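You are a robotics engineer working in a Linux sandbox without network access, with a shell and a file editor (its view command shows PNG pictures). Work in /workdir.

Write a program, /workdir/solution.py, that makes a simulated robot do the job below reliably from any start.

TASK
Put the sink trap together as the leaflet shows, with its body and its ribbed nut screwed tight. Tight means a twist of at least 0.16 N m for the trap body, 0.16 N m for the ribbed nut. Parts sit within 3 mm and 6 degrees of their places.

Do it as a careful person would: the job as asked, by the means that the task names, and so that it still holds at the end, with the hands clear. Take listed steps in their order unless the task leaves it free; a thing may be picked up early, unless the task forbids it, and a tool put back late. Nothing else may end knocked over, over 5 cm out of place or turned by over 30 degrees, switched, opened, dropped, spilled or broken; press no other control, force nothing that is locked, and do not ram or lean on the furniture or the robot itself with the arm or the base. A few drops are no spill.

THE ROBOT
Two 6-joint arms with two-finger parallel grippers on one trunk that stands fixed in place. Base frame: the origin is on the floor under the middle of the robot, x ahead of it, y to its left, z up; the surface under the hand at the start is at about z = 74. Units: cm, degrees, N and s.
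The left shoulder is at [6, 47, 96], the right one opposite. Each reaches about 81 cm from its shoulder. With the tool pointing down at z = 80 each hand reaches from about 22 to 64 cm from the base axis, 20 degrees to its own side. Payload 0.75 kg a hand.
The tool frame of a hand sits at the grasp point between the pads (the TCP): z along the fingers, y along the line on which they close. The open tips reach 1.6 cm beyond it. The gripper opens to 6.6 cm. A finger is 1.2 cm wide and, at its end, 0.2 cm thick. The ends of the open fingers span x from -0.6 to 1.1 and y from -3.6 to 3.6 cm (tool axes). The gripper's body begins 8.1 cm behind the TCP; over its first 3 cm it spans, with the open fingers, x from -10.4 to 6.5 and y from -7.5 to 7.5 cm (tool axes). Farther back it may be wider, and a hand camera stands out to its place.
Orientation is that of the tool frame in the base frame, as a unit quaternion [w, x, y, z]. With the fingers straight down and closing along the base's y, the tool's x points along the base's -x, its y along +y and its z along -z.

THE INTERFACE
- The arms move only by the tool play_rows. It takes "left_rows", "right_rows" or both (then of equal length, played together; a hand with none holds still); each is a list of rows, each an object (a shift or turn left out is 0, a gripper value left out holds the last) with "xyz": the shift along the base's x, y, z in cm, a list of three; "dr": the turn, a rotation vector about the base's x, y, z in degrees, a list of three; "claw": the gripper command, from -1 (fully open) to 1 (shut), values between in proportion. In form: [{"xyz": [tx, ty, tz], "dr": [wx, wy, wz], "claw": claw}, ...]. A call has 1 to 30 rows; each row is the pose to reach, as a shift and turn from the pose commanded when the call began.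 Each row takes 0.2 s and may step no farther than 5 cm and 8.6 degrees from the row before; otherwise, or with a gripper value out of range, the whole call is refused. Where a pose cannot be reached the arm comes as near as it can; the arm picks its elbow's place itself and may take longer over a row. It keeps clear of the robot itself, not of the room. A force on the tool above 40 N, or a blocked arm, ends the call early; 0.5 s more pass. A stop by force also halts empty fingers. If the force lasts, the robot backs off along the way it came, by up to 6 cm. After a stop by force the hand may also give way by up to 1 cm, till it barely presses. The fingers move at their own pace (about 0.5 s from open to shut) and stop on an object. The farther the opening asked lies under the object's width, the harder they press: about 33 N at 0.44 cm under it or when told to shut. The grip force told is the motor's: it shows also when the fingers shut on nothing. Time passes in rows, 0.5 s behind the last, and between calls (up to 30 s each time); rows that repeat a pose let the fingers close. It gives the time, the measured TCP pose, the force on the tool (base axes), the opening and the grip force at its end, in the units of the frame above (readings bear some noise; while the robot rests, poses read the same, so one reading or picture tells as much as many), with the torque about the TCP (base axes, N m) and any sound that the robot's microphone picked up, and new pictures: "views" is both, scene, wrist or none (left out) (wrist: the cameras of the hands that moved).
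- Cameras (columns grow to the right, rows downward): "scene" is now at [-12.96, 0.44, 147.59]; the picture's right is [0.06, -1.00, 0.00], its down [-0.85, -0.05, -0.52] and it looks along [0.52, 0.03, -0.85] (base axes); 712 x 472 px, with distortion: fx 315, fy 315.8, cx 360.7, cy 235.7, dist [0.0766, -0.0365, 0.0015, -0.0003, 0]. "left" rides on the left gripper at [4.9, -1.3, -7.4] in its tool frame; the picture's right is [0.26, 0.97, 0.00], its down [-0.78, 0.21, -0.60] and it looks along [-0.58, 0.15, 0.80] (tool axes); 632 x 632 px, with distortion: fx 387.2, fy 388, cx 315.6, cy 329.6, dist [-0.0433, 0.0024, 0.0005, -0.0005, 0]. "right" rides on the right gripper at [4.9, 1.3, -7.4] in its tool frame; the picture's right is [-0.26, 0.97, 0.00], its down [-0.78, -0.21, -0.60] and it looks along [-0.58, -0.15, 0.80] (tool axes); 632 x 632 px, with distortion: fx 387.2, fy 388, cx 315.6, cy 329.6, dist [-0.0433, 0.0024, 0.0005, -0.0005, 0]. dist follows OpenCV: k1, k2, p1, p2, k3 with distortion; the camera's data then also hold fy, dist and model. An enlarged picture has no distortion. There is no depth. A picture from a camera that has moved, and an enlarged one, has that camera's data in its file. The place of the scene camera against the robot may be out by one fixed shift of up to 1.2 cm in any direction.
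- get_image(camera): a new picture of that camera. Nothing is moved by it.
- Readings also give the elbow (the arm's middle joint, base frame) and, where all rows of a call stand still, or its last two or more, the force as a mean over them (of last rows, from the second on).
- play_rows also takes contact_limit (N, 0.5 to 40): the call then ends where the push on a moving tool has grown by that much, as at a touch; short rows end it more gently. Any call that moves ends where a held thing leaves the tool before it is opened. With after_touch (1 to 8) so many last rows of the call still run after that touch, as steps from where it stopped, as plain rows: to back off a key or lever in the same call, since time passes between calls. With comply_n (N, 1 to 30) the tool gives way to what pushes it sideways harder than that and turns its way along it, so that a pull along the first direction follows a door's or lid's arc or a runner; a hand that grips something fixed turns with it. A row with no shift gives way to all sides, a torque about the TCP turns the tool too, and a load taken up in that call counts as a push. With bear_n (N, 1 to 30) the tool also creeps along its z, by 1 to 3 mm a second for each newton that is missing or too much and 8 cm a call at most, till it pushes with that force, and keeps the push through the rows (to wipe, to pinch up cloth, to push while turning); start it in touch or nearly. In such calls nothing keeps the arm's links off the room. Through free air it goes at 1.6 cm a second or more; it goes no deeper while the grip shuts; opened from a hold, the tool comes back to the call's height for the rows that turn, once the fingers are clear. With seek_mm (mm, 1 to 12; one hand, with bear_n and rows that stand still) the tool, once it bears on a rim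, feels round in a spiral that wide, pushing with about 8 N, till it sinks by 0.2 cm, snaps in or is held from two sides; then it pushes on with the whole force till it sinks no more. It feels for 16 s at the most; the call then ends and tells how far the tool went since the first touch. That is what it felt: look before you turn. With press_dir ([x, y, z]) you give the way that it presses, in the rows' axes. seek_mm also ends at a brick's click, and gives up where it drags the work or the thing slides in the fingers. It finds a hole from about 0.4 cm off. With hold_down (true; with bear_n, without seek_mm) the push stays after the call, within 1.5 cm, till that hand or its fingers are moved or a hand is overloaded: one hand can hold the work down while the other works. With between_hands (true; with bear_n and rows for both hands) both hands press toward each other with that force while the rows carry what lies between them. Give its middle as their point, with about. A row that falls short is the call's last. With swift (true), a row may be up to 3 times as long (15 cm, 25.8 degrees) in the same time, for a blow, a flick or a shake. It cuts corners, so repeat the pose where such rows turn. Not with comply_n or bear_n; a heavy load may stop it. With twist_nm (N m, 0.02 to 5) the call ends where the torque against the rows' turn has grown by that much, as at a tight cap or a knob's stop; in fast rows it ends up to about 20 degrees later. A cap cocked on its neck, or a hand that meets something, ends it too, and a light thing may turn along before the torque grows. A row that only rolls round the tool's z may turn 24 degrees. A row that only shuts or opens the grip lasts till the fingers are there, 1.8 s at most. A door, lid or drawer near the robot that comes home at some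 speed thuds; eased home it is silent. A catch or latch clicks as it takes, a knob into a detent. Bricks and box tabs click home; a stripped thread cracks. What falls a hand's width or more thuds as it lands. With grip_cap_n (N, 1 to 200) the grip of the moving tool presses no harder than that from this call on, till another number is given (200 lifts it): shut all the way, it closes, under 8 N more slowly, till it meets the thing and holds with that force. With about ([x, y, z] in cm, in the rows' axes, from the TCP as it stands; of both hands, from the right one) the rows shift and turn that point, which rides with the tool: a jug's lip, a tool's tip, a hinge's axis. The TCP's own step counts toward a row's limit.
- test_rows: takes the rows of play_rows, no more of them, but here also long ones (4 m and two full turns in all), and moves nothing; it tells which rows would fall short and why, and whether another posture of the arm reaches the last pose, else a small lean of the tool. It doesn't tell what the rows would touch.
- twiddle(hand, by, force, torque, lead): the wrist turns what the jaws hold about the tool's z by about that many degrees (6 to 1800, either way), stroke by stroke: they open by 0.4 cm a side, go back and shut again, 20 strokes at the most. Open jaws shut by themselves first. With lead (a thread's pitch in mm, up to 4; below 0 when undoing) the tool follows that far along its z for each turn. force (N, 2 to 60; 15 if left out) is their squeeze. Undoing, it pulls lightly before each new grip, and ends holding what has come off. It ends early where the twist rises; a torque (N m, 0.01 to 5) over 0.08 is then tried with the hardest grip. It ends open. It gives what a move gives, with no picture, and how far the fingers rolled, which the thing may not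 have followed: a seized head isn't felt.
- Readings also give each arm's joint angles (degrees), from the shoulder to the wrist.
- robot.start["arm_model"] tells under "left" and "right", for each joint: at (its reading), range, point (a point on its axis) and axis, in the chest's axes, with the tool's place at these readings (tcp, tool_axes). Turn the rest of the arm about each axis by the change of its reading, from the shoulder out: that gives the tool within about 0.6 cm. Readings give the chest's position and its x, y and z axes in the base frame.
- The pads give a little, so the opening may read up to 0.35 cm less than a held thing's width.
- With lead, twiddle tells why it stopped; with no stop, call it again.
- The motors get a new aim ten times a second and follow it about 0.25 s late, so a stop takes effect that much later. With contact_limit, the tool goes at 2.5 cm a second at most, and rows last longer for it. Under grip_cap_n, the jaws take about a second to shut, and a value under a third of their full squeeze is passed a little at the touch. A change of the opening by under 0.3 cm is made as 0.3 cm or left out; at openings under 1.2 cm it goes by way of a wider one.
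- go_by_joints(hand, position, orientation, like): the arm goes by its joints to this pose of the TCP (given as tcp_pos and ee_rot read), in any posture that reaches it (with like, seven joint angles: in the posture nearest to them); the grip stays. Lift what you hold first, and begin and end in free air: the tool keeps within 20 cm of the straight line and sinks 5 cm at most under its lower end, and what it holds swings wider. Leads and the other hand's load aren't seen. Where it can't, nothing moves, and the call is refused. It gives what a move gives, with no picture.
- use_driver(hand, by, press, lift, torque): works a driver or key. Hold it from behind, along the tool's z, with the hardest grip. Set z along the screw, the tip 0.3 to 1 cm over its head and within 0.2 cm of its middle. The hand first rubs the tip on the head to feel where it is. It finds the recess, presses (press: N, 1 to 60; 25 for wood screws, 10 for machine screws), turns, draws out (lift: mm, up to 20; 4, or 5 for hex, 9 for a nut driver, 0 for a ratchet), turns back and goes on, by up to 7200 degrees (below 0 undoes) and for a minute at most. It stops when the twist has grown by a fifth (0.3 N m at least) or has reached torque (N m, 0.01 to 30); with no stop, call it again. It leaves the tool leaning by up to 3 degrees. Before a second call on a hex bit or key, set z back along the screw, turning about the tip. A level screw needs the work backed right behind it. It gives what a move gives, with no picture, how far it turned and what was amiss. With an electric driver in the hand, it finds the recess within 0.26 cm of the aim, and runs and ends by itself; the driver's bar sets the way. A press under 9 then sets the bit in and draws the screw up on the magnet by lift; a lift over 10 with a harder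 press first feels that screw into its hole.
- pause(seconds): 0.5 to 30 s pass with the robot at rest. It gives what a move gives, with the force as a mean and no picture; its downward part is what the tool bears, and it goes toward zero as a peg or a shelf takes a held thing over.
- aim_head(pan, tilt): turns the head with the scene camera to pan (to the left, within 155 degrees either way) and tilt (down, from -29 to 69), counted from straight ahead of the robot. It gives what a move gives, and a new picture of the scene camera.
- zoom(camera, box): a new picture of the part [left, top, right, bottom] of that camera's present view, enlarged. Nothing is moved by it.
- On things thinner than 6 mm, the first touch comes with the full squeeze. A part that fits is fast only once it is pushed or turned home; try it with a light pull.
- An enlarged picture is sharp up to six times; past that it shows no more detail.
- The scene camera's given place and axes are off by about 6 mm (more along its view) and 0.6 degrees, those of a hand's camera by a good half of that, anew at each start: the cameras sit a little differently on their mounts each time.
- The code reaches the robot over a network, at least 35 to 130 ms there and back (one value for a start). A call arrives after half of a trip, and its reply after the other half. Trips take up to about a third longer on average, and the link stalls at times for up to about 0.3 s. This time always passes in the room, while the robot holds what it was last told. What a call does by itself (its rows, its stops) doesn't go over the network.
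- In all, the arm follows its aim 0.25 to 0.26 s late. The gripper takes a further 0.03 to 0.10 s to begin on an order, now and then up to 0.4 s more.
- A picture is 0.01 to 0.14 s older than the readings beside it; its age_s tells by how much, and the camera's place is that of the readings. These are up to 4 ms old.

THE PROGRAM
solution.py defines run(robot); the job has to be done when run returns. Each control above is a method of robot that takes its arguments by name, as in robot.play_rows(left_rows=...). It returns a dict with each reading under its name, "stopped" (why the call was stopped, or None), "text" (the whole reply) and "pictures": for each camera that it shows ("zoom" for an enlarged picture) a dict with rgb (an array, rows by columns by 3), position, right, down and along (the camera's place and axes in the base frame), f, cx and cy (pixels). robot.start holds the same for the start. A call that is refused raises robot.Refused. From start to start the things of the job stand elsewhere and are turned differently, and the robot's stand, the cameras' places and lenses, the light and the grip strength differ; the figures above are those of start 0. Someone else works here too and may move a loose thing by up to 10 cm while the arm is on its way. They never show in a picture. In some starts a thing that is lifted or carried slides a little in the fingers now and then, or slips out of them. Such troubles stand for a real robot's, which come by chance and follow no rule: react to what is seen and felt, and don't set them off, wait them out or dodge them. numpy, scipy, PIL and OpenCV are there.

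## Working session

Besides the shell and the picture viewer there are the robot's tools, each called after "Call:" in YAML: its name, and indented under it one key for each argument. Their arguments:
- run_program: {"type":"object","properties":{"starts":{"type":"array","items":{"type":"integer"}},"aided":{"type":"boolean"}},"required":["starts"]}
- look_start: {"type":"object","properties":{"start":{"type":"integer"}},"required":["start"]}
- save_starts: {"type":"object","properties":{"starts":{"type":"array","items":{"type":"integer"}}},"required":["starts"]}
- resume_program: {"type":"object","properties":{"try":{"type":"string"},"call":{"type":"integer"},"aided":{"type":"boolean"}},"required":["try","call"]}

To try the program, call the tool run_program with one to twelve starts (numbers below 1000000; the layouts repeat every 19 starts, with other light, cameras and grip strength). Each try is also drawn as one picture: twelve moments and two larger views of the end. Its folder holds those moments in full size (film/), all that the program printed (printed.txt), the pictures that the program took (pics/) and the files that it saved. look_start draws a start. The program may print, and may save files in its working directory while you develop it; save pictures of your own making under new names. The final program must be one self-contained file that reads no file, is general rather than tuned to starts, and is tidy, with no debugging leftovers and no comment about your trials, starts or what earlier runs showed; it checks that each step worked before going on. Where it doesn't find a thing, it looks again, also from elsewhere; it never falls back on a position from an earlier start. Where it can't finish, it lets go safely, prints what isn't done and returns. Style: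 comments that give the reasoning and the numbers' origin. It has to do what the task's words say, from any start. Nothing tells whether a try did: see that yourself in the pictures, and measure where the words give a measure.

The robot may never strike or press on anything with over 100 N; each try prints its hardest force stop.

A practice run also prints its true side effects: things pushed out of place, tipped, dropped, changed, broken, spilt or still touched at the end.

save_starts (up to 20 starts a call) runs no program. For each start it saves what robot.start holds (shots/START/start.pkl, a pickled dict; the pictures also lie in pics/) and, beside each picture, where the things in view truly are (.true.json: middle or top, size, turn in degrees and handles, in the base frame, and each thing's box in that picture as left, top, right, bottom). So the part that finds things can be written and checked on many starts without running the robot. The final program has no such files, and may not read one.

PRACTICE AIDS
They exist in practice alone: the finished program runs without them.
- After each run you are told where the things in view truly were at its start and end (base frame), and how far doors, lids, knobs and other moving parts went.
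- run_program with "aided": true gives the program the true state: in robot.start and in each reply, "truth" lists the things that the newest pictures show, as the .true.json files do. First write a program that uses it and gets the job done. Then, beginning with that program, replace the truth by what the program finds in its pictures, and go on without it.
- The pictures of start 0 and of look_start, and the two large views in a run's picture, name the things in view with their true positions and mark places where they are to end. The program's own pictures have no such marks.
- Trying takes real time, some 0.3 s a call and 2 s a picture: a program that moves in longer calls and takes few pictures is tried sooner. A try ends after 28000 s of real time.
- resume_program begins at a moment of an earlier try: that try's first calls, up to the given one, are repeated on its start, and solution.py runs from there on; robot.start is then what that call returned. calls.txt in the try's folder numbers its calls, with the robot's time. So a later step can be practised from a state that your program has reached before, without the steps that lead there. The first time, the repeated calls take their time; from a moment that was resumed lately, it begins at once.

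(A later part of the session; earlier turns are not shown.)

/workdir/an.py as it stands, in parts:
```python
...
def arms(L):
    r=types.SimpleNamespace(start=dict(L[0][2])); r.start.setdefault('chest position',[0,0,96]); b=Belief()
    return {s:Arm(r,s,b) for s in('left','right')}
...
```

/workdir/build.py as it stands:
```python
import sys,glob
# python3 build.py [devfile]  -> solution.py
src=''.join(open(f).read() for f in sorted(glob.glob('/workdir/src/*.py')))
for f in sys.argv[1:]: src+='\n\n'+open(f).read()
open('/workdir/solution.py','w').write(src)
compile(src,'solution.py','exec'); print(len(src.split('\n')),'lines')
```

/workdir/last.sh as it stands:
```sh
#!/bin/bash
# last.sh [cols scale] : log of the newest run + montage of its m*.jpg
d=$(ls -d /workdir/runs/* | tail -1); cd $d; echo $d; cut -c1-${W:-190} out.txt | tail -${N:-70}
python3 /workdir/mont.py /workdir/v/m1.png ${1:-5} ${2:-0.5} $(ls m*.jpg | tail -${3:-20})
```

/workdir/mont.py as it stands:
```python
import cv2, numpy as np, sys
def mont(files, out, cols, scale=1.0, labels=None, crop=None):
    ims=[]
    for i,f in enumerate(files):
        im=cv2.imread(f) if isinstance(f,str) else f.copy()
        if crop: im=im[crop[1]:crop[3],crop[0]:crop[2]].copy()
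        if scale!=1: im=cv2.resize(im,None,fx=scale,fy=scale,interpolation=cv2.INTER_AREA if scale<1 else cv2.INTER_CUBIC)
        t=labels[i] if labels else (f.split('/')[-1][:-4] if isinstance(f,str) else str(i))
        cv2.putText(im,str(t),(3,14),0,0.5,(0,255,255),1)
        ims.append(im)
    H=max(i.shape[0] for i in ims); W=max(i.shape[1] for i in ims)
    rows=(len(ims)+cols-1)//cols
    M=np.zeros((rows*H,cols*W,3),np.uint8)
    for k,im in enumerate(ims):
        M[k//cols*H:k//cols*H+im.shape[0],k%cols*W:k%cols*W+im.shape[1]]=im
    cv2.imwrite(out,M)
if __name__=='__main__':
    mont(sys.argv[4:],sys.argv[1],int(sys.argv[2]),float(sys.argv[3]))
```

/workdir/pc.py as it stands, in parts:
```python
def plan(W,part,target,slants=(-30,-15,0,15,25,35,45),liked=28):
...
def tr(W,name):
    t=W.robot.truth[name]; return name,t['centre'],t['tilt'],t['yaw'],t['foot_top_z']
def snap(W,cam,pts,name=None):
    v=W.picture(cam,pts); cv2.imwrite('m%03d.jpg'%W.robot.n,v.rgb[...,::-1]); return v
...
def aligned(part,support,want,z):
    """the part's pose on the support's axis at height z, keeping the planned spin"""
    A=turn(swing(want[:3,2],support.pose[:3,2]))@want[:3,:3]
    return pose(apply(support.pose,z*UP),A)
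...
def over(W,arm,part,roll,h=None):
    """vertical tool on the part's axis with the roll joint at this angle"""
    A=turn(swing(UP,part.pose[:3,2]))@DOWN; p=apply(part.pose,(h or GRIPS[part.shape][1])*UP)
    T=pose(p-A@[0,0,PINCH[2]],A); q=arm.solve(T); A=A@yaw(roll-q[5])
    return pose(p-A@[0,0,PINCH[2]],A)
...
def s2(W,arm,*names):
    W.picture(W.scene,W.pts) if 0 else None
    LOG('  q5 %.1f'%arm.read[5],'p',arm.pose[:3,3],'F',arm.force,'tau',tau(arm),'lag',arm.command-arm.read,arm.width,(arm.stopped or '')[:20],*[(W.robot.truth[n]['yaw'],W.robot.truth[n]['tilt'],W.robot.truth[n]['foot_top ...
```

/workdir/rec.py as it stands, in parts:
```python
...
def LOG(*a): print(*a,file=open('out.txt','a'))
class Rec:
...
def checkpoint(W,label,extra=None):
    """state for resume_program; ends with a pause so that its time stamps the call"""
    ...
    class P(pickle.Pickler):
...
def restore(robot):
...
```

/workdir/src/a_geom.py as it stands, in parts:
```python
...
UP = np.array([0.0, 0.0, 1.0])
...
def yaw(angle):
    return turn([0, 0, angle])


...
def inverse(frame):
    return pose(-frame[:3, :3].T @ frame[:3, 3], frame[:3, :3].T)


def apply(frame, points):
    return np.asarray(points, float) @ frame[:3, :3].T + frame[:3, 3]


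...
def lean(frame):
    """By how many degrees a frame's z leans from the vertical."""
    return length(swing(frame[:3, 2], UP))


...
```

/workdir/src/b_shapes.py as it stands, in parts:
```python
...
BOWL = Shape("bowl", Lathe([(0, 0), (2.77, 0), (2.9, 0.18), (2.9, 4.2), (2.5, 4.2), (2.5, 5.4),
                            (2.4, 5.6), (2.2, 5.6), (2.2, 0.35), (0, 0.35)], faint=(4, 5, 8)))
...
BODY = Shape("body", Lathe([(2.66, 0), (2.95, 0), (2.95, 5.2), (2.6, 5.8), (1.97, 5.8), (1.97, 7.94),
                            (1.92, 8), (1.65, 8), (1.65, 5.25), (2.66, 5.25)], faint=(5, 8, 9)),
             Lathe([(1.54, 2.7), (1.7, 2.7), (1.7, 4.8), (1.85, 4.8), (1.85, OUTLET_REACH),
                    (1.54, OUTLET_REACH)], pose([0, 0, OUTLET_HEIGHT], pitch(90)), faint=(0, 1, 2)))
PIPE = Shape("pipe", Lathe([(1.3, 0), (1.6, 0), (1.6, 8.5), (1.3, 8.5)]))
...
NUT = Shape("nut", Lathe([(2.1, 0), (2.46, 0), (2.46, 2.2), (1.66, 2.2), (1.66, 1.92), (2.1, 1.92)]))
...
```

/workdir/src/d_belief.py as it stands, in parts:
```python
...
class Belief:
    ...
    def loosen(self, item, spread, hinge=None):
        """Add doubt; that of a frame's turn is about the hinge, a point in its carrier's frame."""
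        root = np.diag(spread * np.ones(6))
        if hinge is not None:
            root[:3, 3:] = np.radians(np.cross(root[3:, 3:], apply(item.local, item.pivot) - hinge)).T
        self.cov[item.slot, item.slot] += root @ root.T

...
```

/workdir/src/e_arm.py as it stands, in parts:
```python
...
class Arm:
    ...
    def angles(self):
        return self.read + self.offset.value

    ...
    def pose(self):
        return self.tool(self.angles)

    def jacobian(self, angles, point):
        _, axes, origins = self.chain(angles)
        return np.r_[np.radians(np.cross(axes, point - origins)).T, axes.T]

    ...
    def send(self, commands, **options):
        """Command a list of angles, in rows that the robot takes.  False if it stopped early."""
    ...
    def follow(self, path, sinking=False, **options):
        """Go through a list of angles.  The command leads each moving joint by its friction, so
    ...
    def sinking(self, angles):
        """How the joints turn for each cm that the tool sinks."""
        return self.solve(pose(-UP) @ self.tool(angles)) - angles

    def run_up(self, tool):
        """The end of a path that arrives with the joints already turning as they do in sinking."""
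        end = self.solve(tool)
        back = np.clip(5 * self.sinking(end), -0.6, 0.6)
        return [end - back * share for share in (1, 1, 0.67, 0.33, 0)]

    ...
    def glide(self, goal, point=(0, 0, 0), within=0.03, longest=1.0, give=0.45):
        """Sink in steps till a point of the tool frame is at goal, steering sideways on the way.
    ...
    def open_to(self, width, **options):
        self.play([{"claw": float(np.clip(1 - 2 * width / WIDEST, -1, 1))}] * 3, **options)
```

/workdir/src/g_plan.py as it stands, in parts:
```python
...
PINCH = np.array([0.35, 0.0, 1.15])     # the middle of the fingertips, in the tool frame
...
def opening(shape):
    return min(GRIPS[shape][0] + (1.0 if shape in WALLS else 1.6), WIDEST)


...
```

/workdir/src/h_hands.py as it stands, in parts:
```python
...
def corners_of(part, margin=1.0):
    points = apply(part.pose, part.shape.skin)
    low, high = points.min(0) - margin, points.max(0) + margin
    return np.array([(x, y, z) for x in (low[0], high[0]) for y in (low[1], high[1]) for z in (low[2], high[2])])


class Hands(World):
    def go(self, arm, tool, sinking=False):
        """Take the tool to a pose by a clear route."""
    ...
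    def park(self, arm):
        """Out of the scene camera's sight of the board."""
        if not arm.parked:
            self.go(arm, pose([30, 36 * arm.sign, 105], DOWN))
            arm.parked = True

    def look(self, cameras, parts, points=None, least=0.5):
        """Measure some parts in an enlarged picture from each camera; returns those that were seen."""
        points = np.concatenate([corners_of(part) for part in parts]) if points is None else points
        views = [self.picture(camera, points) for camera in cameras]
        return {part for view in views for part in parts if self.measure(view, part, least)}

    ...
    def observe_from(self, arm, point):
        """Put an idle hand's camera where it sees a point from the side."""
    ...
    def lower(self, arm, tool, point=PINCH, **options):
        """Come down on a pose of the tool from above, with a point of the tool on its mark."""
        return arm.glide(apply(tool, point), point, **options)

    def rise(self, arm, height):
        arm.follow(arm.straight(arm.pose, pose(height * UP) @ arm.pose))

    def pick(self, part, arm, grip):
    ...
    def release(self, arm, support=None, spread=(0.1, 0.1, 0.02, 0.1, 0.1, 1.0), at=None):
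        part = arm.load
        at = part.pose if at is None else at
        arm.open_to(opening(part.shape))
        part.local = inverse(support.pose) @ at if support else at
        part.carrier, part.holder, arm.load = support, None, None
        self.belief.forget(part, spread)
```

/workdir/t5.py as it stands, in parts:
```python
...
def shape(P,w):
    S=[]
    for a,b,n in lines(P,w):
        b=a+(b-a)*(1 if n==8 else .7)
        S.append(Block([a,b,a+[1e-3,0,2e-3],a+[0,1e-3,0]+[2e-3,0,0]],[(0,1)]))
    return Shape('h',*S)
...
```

View /workdir/v/m1.png

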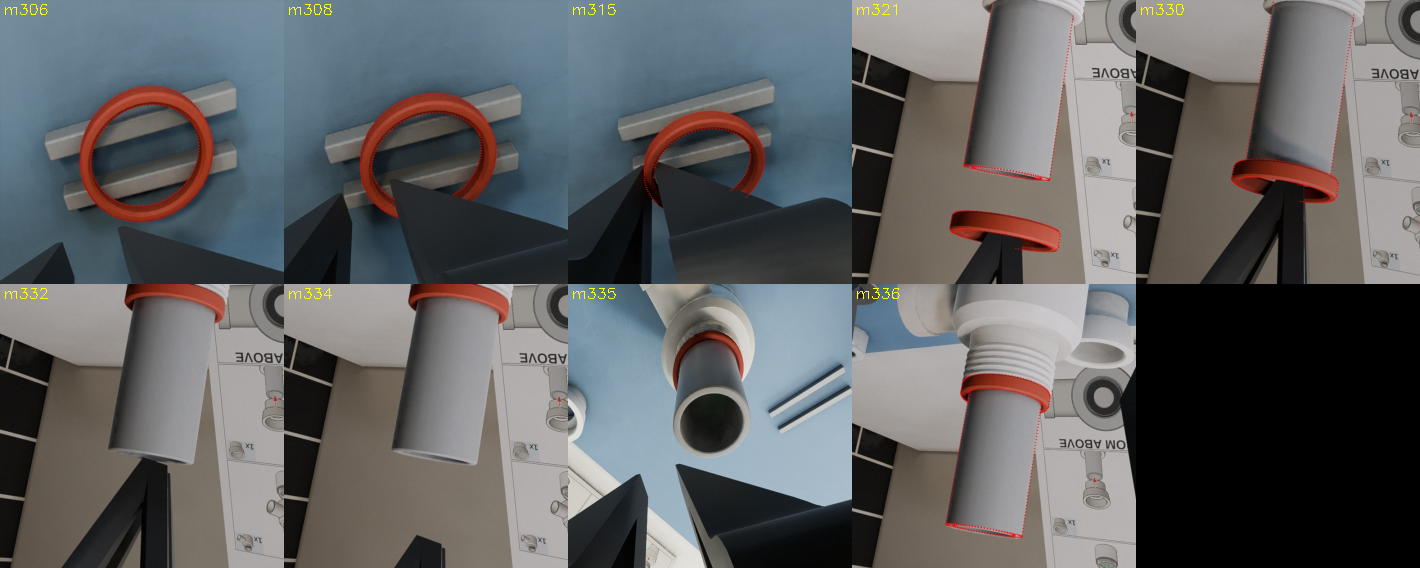

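```bash
cd /workdir && cat >> pc.py <<'E'
def press(arm,force):
    J=arm.jacobian(arm.angles,arm.pose[:3,3])
    return -force*np.degrees(J[2])/100*np.array([0,1/4.6,1/4.0,0,0,0])
def thread(W,arm,support,top,seat,names):
    part=arm.load
    T=lambda z: aligned(part,support,part.want,z)@inverse(part.local)
    W.go(arm,T(support.shape.height+2),sinking=True)
    if arm.other.parked: W.observe_from(arm.other,apply(support.pose,support.shape.height*UP))
    pts=np.r_[corners_of(part,.5),apply(support.pose,[(x,y,support.shape.height-6) for x in(-3.3,3.3) for y in(-3.3,3.3)])]
    W.look([arm.camera,arm.other.camera],[part,support],pts)
    for k in range(8):
        arm.follow(arm.run_up(T(top+1.3)),sinking=True)
        pt=part.local[:3,3]; arm.glide(apply(T(top+.25),pt),pt)
        W.look([arm.camera,arm.other.camera],[part,support],pts)
        A=yaw(arm.angles[0]); LOG('before',(part.pose[:3,3]-apply(support.pose,top*UP))@A,'lean',lean(inverse(support.pose)@part.pose))
        pt=part.local[:3,3]; ok=arm.glide(apply(T(top-.6),pt),pt,give=.3)
        W.belief.loosen(support,[.01,.01,0,.5,.5,0],support.local[:3,3])
        W.look([arm.other.camera],[part,support],pts)
        LOG('after',ok,(part.pose[:3,3]-apply(support.pose,top*UP))@A,*[tr(W,n) for n in names])
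        if ok: break
    ok=arm.glide(apply(T(seat),pt),pt,within=.1,give=.3); W.look([arm.other.camera],[part,support])
    LOG('deep',ok,(inverse(support.pose)@part.pose)[:3,3],*[tr(W,n) for n in names])
def screw(W,arm,part,width,N,strokes=6):
    bowl=W.parts[BOWL]
    for stroke in range(strokes):
        T=over(W,arm,part,-150); W.go(arm,pose(2.6*UP)@T)
        W.belief.loosen(bowl,[.15,.15,0,0,0,0])
        W.look([arm.camera,arm.other.camera],[part,W.parts[BODY]]); LOG('height',part.local[:3,3])
        T=over(W,arm,part,-150); arm.follow(arm.run_up(pose(2*UP)@T),sinking=True); W.lower(arm,T,[0,0,PINCH[2]])
        arm.open_to(0); s2(W,arm,*N)
        if abs(arm.width-width)>.2: break
        dq=press(arm,18); arm.send([arm.command+dq]*2); s2(W,arm,*N); q0=arm.read[5]
        for k in range(3):
            ok=arm.send([arm.command+[0,0,0,0,0,100]+.083*arm.sinking(arm.angles)]*2,twist_nm=.25); s2(W,arm,*N)
            if not ok: break
        snap(W,arm.other.camera,corners_of(part,3))
        if ok: arm.send([arm.command-dq]*2)
        arm.open_to(opening(part.shape)); s2(W,arm,*N)
        turned=arm.read[5]-q0; part.local=part.local@pose(-turned/360*.3*UP,yaw(-turned)); W.belief.loosen(part,[0.02,0.02,.1,.3,.3,8])
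        W.rise(arm,2.6)
        if not ok: break
E
sed -i "s/'F',arm.force,'tau',tau(arm),'lag'/'Fz',arm.force[2],'tz',arm.torque[2],'lag'/" pc.py
cat > p10.py <<'E'
def probe(robot):
    W,label,_=restore(robot); P=W.parts; part=P[NUT]; pipe=P[PIPE]; body=P[BODY]
    if label=='washer':
        W.park(W.arms[0]); W.park(W.arms[1])
        arm,grip,part.want=plan(W,part,pipe.pose@pose(8.6*UP))
        W.pick(part,arm,grip); LOG('width',arm.width); W.rise(arm,1.5); W.look([arm.camera],[part])
        checkpoint(W,'nut held')
    arm=part.holder
    thread(W,arm,pipe,8.5-1.92,0.5,('nut','pipe','washer','bowl'))
    W.release(arm,body,[.03,.03,.3,1,1,1]); W.look([arm.other.camera],[part,body]); LOG(tr(W,'nut'),part.local[:3,3])
    W.rise(arm,2); checkpoint(W,'nut on')
    screw(W,arm,part,4.85,('nut','bowl'))
    W.rise(arm,5); W.look([arm.camera,arm.other.camera],[part,body,pipe]); LOG(tr(W,'nut'),part.local[:3,3],tr(W,'pipe'),tr(W,'washer')); part.fitted=True
    checkpoint(W,'nut')
E
python3 build.py rec.py pc.py p10.py
```

```text
1405 lines
```

Call:
resume_program:
  try: "034_start19"
  call: 337
  aided: true

```text
start 19: the program ran to its end; ended at 851 s after 141 calls; force stops 0; side effects: none; picture: runs/035_start19/film.png
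truly, at the start (base frame, cm): dirt basket middle [37.0, 23.5, 78.2], turned -110.0 degrees; trap seal middle [29.5, 11.5, 75.8], turned -90.0 degrees; inlet pipe middle [50.6, 2.9, 79.0], turned 33.0 degrees; pipe washer middle [29.5, -18.5, 75.9], turned -90.0 degrees; waste socket middle [49.8, -4.6, 76.8], turned 69.0 degrees; waste grid middle [39.1, -20.7, 75.7], turned 122.0 degrees; waste stopper middle [40.8, -41.9, 76.4], turned 60.0 degrees; trap body middle [37.2, 7.7, 77.4], turned -85.0 degrees; ribbed nut middle [48.6, -31.0, 75.9], turned 177.0 degrees; trap bowl middle [42.0, -3.5, 77.6], turned -90.0 degrees; prep board middle [38.0, -3.5, 74.8], turned -90.0 degrees; leaflet middle [67.9, 5.2, 87.3], turned -92.0 degrees
truly, at the end (base frame, cm): trap seal middle [33.5, -1.2, 79.2], turned -7.0 degrees; inlet pipe middle [33.5, -1.2, 89.4], turned -98.0 degrees; pipe washer middle [33.5, -1.2, 87.7], turned -61.0 degrees; waste socket middle [49.8, -4.6, 76.8], turned 69.0 degrees; waste grid middle [39.1, -20.7, 75.7], turned 122.0 degrees; waste stopper middle [40.8, -41.9, 76.4], turned 60.0 degrees; trap body middle [32.4, -0.3, 83.4], turned 142.0 degrees; ribbed nut middle [33.5, -1.2, 87.3], turned -146.0 degrees; trap bowl middle [33.5, -1.2, 77.6], turned 171.0 degrees; prep board middle [38.0, -3.5, 74.8], turned -90.0 degrees; leaflet middle [67.9, 5.2, 87.3], turned -92.0 degrees
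```

```bash
cd /workdir && W=260 N=130 ./last.sh 5 0.45 20
```

```text
/workdir/runs/035_start19
plan nut 0.46356712569146685 right (25, 255, 60, 1)
   m 345 right nut + 0.74/5 [ 0.01 -0.01 -0.01] rot 0.0 lean 0.0 [ 48.62 -31.14  74.78]
   m 347 right nut + 0.71/2 [ 0. -0. -0.] rot 0.0 lean 0.0 [ 48.63 -31.14  74.78]
   glide 352 True -26,3,-225(-1|3) -10,-1,-137(30|4) -10,-4,-88(12|3) 10,-2,-56(7|3) 19,-5,-35(-5|3) END 22,-3,-3 slack 0.09
width 4.81
   m 355 right nut + 0.63/1 [-0.01 -0.04 -0.06] rot 0.3 lean 0.1 [ 48.49 -31.04  76.03]
== checkpoint nut held t 613.7 n 356
   m 361 right nut + 0.58/0 [-0. -0. -0.] rot 0.1 lean 0.5 [33.75 -1.01 95.45]
   m 361 right pipe + 0.89/5 [-0.01 -0.01  0.01] rot 0.1 lean 0.3 [33.76 -0.87 85.21]
   m 361 left nut + 0.71/7 [-0.    0.01 -0.02] rot 0.3 lean 0.8 [33.79 -1.12 95.3 ]
   m 361 left pipe + 0.81/9 [-0.01 -0.    0.01] rot 0.1 lean 0.4 [33.76 -0.86 85.22]
   glide 365 True 6,-0,-79(3|4) -1,-2,-58(-4|4) -5,-4,-27(-8|2) END -2,1,5 slack 0.08
   m 367 right nut + 0.63/3 [-0. -0. -0.] rot 0.1 lean 0.6 [33.8  -0.88 92.  ]
   m 367 right pipe + 0.93/2 [-0.  0.  0.] rot 0.0 lean 0.4 [33.76 -0.85 85.22]
   m 367 left nut + 0.69/7 [-0.02 -0.01  0.02] rot 0.1 lean 0.6 [33.79 -0.91 91.99]
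   m 367 left pipe + 0.78/4 [-0. -0.  0.] rot 0.0 lean 0.4 [33.76 -0.85 85.22]
before [-0.   -0.02  0.18] lean 0.33517922832643704
   glide 370 True 0,2,-78(-11|4) 3,-1,-38(-6|4) -0,2,-10(-5|4) END 0,-2,3 slack 0.08
   m 371 left nut + 0.63/6 [-0.01 -0.01  0.01] rot 0.1 lean 0.7 [33.76 -0.88 91.18]
   m 371 left pipe + 0.62/1 [ 0.01 -0.02  0.  ] rot 0.2 lean 0.6 [33.76 -0.85 85.23]
after True [ 0.01  0.04 -0.63] ('nut', [33.9, -0.9, 92.2], 1, -24.0, [91.1, 93.4]) ('pipe', [33.9, -0.9, 89.4], 0, 27.0, [85.2, 93.7]) ('washer', [33.9, -0.9, 87.7], 0, 60.0, [87.4, 88.0]) ('bowl', [33.9, -0.9, 77.6], 0, -70.0, [74.8, 80.4])
   glide 376 False 3,1,-545(-7|4) 5,4,-440(-8|4) 12,1,-333(-8|4) -2,-3,-227(8|7) -8,-0,-147(60|12) END -26,2,-146 slack 0.08
   m 377 left nut + 0.53/10 [ 0.   -0.02  0.  ] rot 0.1 lean 1.3 [33.91 -0.65 87.19]
   m 377 left pipe - 0.34/0 [0. 0. 0.] rot 0.0 lean 0.6 [33.75 -0.85 85.22]
deep False [0.13 0.24 1.97] ('nut', [34.0, -0.7, 88.3], 1, -24.0, [87.1, 89.4]) ('pipe', [34.0, -0.7, 89.5], 1, 26.0, [85.2, 93.8]) ('washer', [34.0, -0.7, 87.7], 1, 59.0, [87.4, 88.1]) ('bowl', [33.8, -0.8, 77.6], 1, -70.0, [74.8, 80.5])
   m 379 left nut + 0.52/31 [-0.08 -0.12 -0.12] rot 0.6 lean 1.7 [33.84 -0.76 87.07]
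   m 379 left body + 0.68/5 [ 0.    0.01 -0.  ] rot 0.1 lean 0.3 [33.73 -0.8  79.44]
('nut', [33.7, -0.8, 88.2], 0, -24.0, [87.1, 89.3]) [-0.09  0.11  7.66]
== checkpoint nut on t 650.3 n 381
   m 385 right nut + 0.53/6 [-0.28 -0.16  0.01] rot 0.4 lean 1.3 [33.56 -0.94 87.11]
   m 385 right body + 0.65/12 [ 0.02 -0.   -0.  ] rot 0.1 lean 0.4 [33.48 -0.96 79.43]
   m 385 left nut + 0.55/10 [0.15 0.03 0.03] rot 0.3 lean 1.2 [33.7  -0.93 87.16]
   m 385 left body + 0.72/11 [0.04 0.03 0.  ] rot 0.0 lean 0.4 [33.68 -0.91 79.44]
height [-0.05  0.08  7.72]
   glide 390 True 8,-1,-185(5|4) 0,1,-120(-2|3) -5,2,-68(3|4) -8,-1,-44(-16|3) END 3,1,-2 slack 0.08
  q5 -152.0 p [33.7  -1.   89.61] Fz 4.52 tz 0.05 lag [-0.02 -0.43 -0.12  0.11 -0.1  -0.2 ] 4.82  (-24.0, 0, 87.1, '') (-70.0, 0, 74.8, [33.7, -0.8])
  q5 -152.0 p [33.67 -1.01 89.57] Fz 24.1 tz 0.06 lag [-0.04  1.95  0.64  0.08  0.5  -0.13] 4.82  (-24.0, 0, 87.1, '') (-70.0, 0, 74.8, [33.7, -0.8])
  q5 -52.6 p [33.66 -1.1  89.46] Fz 17.6 tz 0.06 lag [-0.02  1.86  0.74  0.14  0.15  0.39] 4.82  (-123.0, 0, 87.0, '') (-71.0, 0, 74.8, [33.7, -0.8])
  q5 47.0 p [33.63 -1.13 89.37] Fz 20.4 tz 0.12 lag [ 0.02  1.88  0.69 -0.01  0.07  0.81] 4.82  (137.0, 0, 86.9, '') (-71.0, 0, 74.8, [33.7, -0.9])
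  q5 147.1 p [33.65 -1.1  89.24] Fz 20.7 tz 0.05 lag [0.   2.   0.4  0.06 0.53 0.68] 4.82  (36.0, 0, 86.8, '') (-72.0, 0, 74.8, [33.7, -0.9])
  q5 147.9 p [33.68 -1.13 89.28] Fz 0.14 tz -0.01 lag [ 0.04 -0.16 -0.77  0.07  0.3  -0.11] 6.52  (36.0, 0, 86.9, '') (-72.0, 0, 74.8, [33.7, -0.9])
   m 404 right nut + 0.52/5 [-0.04 -0.14 -0.02] rot 2.0 lean 1.2 [33.68 -1.05 86.89]
   m 404 right body + 0.67/27 [-0.02  0.02  0.  ] rot 0.1 lean 0.4 [33.62 -1.01 79.44]
   m 404 left nut + 0.62/2 [-0.01 -0.02  0.  ] rot 0.2 lean 1.1 [33.65 -1.06 86.89]
   m 404 left body + 0.74/18 [0.02 0.03 0.  ] rot 0.1 lean 0.4 [33.64 -1.   79.44]
height [-0.02  0.05  7.45]
   glide 409 True -4,-9,-185(-10|2) 1,5,-105(-19|3) 6,5,-47(-14|4) 6,-1,-14(-7|2) END 11,1,3 slack 0.08
  q5 -151.9 p [33.62 -1.18 89.29] Fz 3.52 tz 0.04 lag [-0.   -0.1  -0.55  0.05 -0.14  0.11] 4.82  (36.0, 0, 86.9, '') (-72.0, 0, 74.8, [33.7, -0.9])
  q5 -151.9 p [33.64 -1.1  89.25] Fz 24.9 tz 0.02 lag [-0.03  1.9   0.88  0.07  0.    0.1 ] 4.82  (36.0, 0, 86.8, '') (-72.0, 0, 74.8, [33.7, -0.9])
  q5 -52.3 p [33.63 -1.08 89.13] Fz 20.4 tz 0.06 lag [-0.1   1.97  0.68  0.21  0.28  0.48] 4.82  (-63.0, 0, 86.8, '') (-72.0, 0, 74.8, [33.7, -0.9])
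  q5 48.0 p [33.66 -1.13 89.03] Fz 20.3 tz 0.06 lag [0.02 1.91 0.76 0.03 0.1  0.24] 4.82  (-163.0, 0, 86.7, '') (-73.0, 0, 74.8, [33.7, -1.0])
  q5 147.7 p [33.63 -1.15 88.88] Fz 21.2 tz 0.1 lag [-0.04  1.97  0.51  0.14  0.32  0.48] 4.82  (98.0, 0, 86.6, '') (-73.0, 0, 74.8, [33.7, -1.0])
  q5 148.0 p [33.69 -1.16 88.88] Fz -1.0 tz -0.05 lag [ 0.05 -0.38 -0.34  0.06 -0.16  0.17] 6.52  (97.0, 0, 86.6, '') (-73.0, 0, 74.8, [33.7, -1.0])
   m 423 right nut + 0.56/3 [-0.02 -0.07 -0.01] rot 1.6 lean 1.3 [33.63 -1.11 86.63]
   m 423 right body - 0.69/53 [0. 0. 0.] rot 0.0 lean 0.4 [33.62 -1.07 79.44]
   m 423 left nut + 0.56/2 [ 0. -0.  0.] rot 0.9 lean 1.2 [33.64 -1.11 86.64]
   m 423 left body - 0.71/43 [0. 0. 0.] rot 0.0 lean 0.4 [33.62 -1.07 79.44]
height [-0.02  0.04  7.2 ]
   glide 429 True -5,-1,-191(-1|4) -6,-2,-116(0|4) 4,-2,-70(3|4) 0,-2,-45(0|4) -3,-2,-19(-17|3) END 12,-2,17 slack 0.08
  q5 -151.9 p [33.57 -1.24 88.9 ] Fz 4.91 tz 0.0 lag [-0.03 -0.37 -0.24  0.02 -0.11  0.08] 4.88  (97.0, 0, 86.6, '') (-73.0, 0, 74.8, [33.7, -1.0])
  q5 -152.0 p [33.55 -1.24 88.83] Fz 24.1 tz 0.05 lag [-0.02  1.94  0.54 -0.08  0.5   0.17] 4.88  (97.0, 0, 86.6, '') (-73.0, 0, 74.8, [33.7, -1.0])
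  q5 -52.4 p [33.57 -1.26 88.68] Fz 15.1 tz 0.03 lag [-0.04  1.9   0.49  0.06  0.56  0.52] 4.88  (-2.0, 0, 86.5, '') (-74.0, 0, 74.8, [33.7, -1.1])
  q5 47.9 p [33.59 -1.37 88.58] Fz 16.3 tz 0.05 lag [ 0.08  1.73  0.76 -0.03  0.02  0.3 ] 4.88  (-102.0, 0, 86.4, '') (-75.0, 0, 74.8, [33.6, -1.2])
  q5 147.5 p [33.56 -1.44 88.41] Fz 17.7 tz 0.08 lag [ 0.1   1.82  0.44 -0.06  0.19  0.64] 4.88  (158.0, 0, 86.3, '') (-76.0, 0, 74.8, [33.6, -1.2])
  q5 148.2 p [33.54 -1.37 88.45] Fz 1.98 tz 0.03 lag [ 0.03 -0.45 -0.5  -0.   -0.12 -0.05] 6.48  (157.0, 0, 86.4, '') (-76.0, 0, 74.8, [33.6, -1.2])
   m 443 right nut + 0.53/3 [-0.09 -0.21  0.  ] rot 1.6 lean 1.3 [33.55 -1.31 86.39]
   m 443 right body - 0.47/0 [0. 0. 0.] rot 0.0 lean 0.4 [33.54 -1.28 79.44]
   m 443 left nut + 0.56/2 [-0.01 -0.01  0.  ] rot 1.4 lean 1.2 [33.54 -1.32 86.39]
   m 443 left body - 0.68/131 [0. 0. 0.] rot 0.0 lean 0.4 [33.53 -1.29 79.44]
height [-0.01  0.03  6.95]
   glide 448 True -5,-5,-193(-5|3) 2,11,-113(6|4) -1,5,-75(-7|4) 7,0,-36(-31|2) END 8,2,17 slack 0.06
  q5 -152.0 p [33.53 -1.39 88.67] Fz 1.29 tz -0.02 lag [ 0.12 -0.56 -0.14 -0.03 -0.21  0.28] 4.86  (157.0, 0, 86.4, '') (-76.0, 0, 74.8, [33.6, -1.2])
  q5 -152.0 p [33.53 -1.39 88.58] Fz 24.2 tz 0.08 lag [0.09 1.57 0.92 0.05 0.13 0.27] 4.86  (157.0, 0, 86.3, '') (-76.0, 0, 74.8, [33.6, -1.2])
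  q5 -51.9 p [33.5  -1.39 88.42] Fz 19.1 tz 0.05 lag [-0.    1.62  0.7   0.23  0.37  0.2 ] 4.84  (56.0, 0, 86.3, '') (-77.0, 0, 74.8, [33.6, -1.2])
  q5 47.6 p [33.26 -1.41 88.33] Fz 17.2 tz 0.12 lag [-0.1   1.66  0.6  -0.07  0.07  0.69] 4.82  (-43.0, 0, 86.2, '') (-88.0, 0, 74.8, [33.3, -1.3])
  q5 147.1 p [33.4  -1.35 88.26] Fz 18.2 tz 0.27 lag [-0.05  1.58  0.77  0.03  0.22  1.18] 4.82  (-143.0, 0, 86.2, '') (174.0, 0, 74.8, [33.4, -1.1])
  q5 148.3 p [33.39 -1.3  88.28] Fz 2.82 tz 0.04 lag [-0.05 -0.78 -0.03 -0.06 -0.28  0.05] 6.53  (-144.0, 0, 86.2, '') (173.0, 0, 74.8, [33.4, -1.1])
   m 462 right nut + 0.52/4 [-0.27  0.01  0.  ] rot 0.8 lean 1.1 [33.27 -1.31 86.15]
   m 462 right body - 0.48/0 [0. 0. 0.] rot 0.0 lean 0.4 [33.26 -1.28 79.44]
   m 462 left nut + 0.59/3 [0.05 0.   0.09] rot 0.1 lean 1.1 [33.32 -1.31 86.23]
   m 462 left body - 0.45/0 [0. 0. 0.] rot 0.0 lean 0.4 [33.31 -1.27 79.44]
height [-0.02  0.03  6.8 ]
   glide 467 True -6,0,-196(-0|4) -3,-2,-118(1|4) -8,-1,-72(-32|2) 19,1,-11(-29|1) END 23,0,20 slack 0.06
  q5 -151.7 p [33.22 -1.51 88.49] Fz 2.8 tz -0.02 lag [ 0.02 -0.26 -0.64 -0.05 -0.09 -0.07] 4.84  (-144.0, 1, 86.2, '') (173.0, 1, 74.8, [33.4, -1.2])
  q5 -151.7 p [33.17 -1.45 88.4 ] Fz 23.8 tz 0.04 lag [-0.08  1.82  0.5  -0.    0.24 -0.16] 4.84  (-144.0, 0, 86.2, '') (173.0, 0, 74.8, [33.4, -1.1])
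  q5 -148.4 p [33.25 -1.51 88.41] Fz -2.2 tz -0.04 lag [ 0.01 -1.58 -0.32  0.04 -0.06  0.11] 4.82 stopped in row 3 (ri (-146.0, 0, 86.2, '') (171.0, 0, 74.8, [33.5, -1.2])
  q5 -148.4 p [33.26 -1.49 88.44] Fz -2.36 tz -0.04 lag [ 0.01 -1.57 -0.28  0.04 -0.06  0.11] 6.53  (-146.0, 0, 86.2, '') (171.0, 0, 74.8, [33.5, -1.2])
   m 477 right nut + 0.52/10 [ 0.01 -0.02 -0.05] rot 3.6 lean 1.0 [33.34 -1.33 86.19]
   m 477 right body - 0.41/0 [0. 0. 0.] rot 0.0 lean 0.4 [33.31 -1.27 79.44]
   m 477 right pipe + 0.81/2 [-0.    0.02  0.  ] rot 0.2 lean 0.5 [33.35 -1.32 85.23]
   m 477 left nut + 0.57/3 [ 0.03 -0.    0.08] rot 0.7 lean 1.0 [33.36 -1.33 86.28]
   m 477 left body - 0.43/0 [0. 0. 0.] rot 0.0 lean 0.4 [33.34 -1.27 79.44]
   m 477 left pipe + 0.80/4 [0.01 0.01 0.  ] rot 0.2 lean 0.6 [33.36 -1.3  85.23]
('nut', [33.5, -1.2, 87.3], 0, -146.0, [86.2, 88.4]) [0.03 0.05 6.84] ('pipe', [33.5, -1.2, 89.4], 0, -98.0, [85.2, 93.7]) ('washer', [33.5, -1.2, 87.7], 0, -61.0, [87.4, 88.0])
== checkpoint nut t 850.6 n 478
```

View /workdir/v/m1.png

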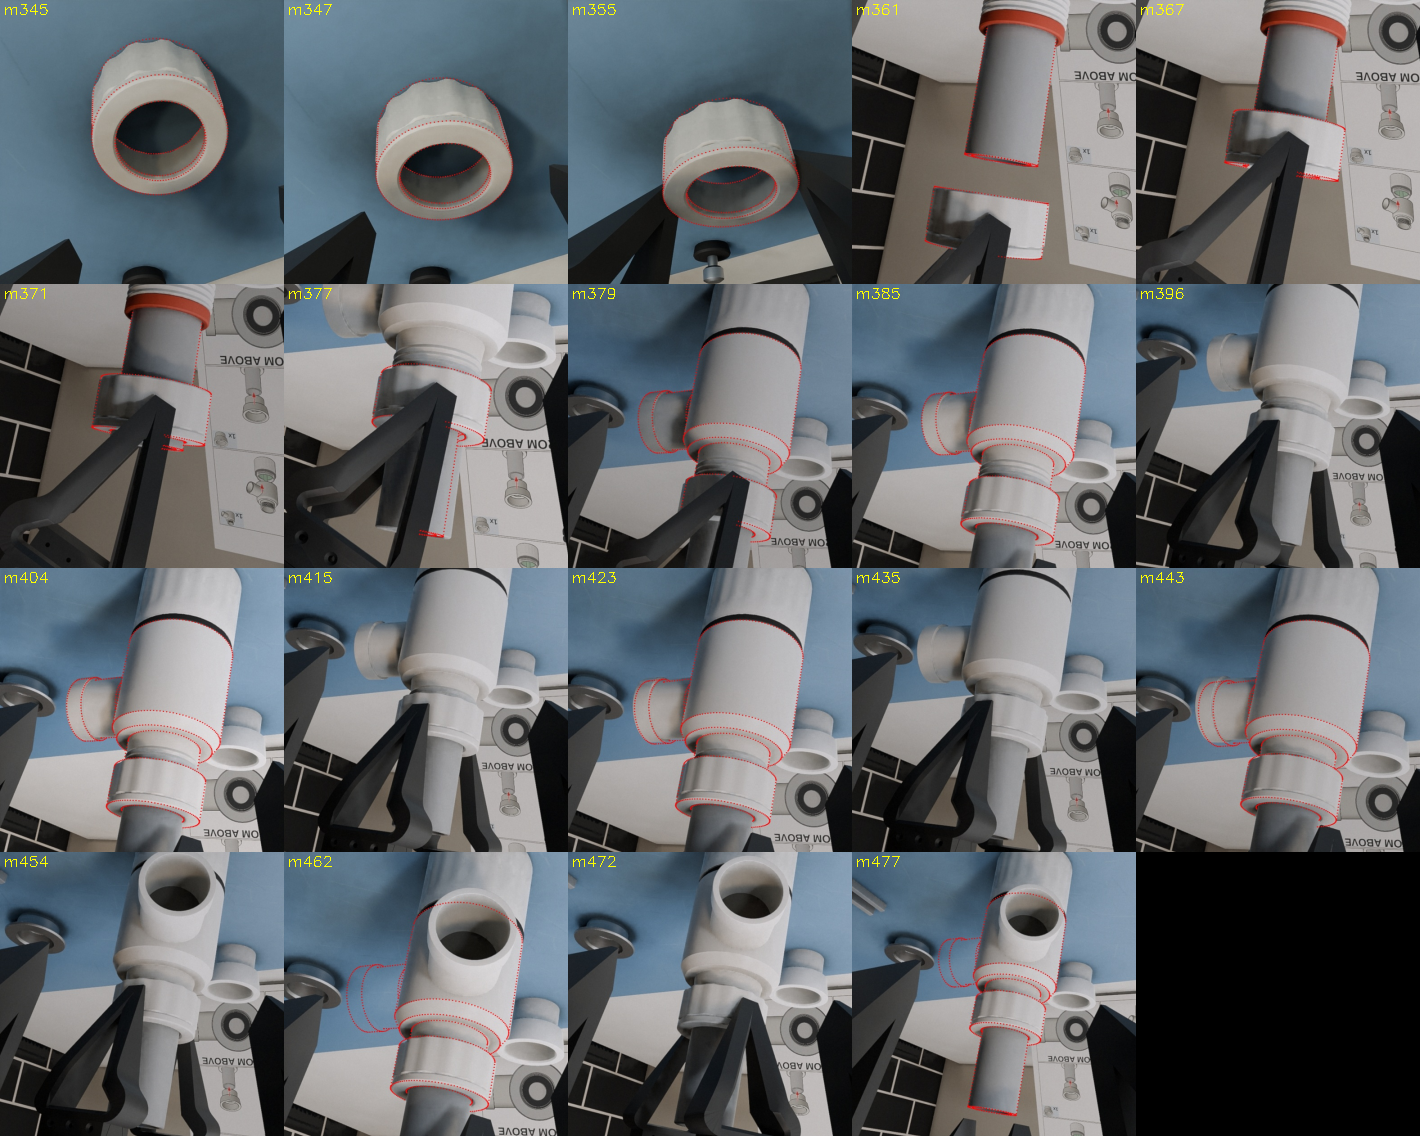

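```bash
cd /workdir && ls && wc -l src/*.py *.py
```

```text
an.py
build.py
dev.py
finger.pkl
last.sh
lib0.py
mont.py
p1.py
p10.py
p2.py
p3.py
p4.py
p5.py
p6.py
p7.py
p8.py
p9.py
pc.py
pics
poses.pkl
prof.py
rec.py
runs
shots
solution.py
src
start0
t1.py
t10.py
t2.py
t3.py
t4.py
t5.py
t6.py
t7.py
t8.py
t9.py
v
    83 src/a_geom.py
   186 src/b_shapes.py
   244 src/c_vision.py
    88 src/d_belief.py
   232 src/e_arm.py
    89 src/f_world.py
   122 src/g_plan.py
   121 src/h_hands.py
    31 an.py
     6 build.py
    14 dev.py
    54 lib0.py
    18 mont.py
    28 p1.py
    14 p10.py
    13 p2.py
    49 p3.py
    10 p4.py
    15 p5.py
    26 p6.py
    18 p7.py
    29 p8.py
    11 p9.py
   140 pc.py
    14 prof.py
    79 rec.py
  1404 solution.py
    21 t1.py
    16 t10.py
    64 t2.py
    33 t3.py
    19 t4.py
    61 t5.py
     6 t6.py
    22 t7.py
    12 t8.py
    17 t9.py
  3409 total
```

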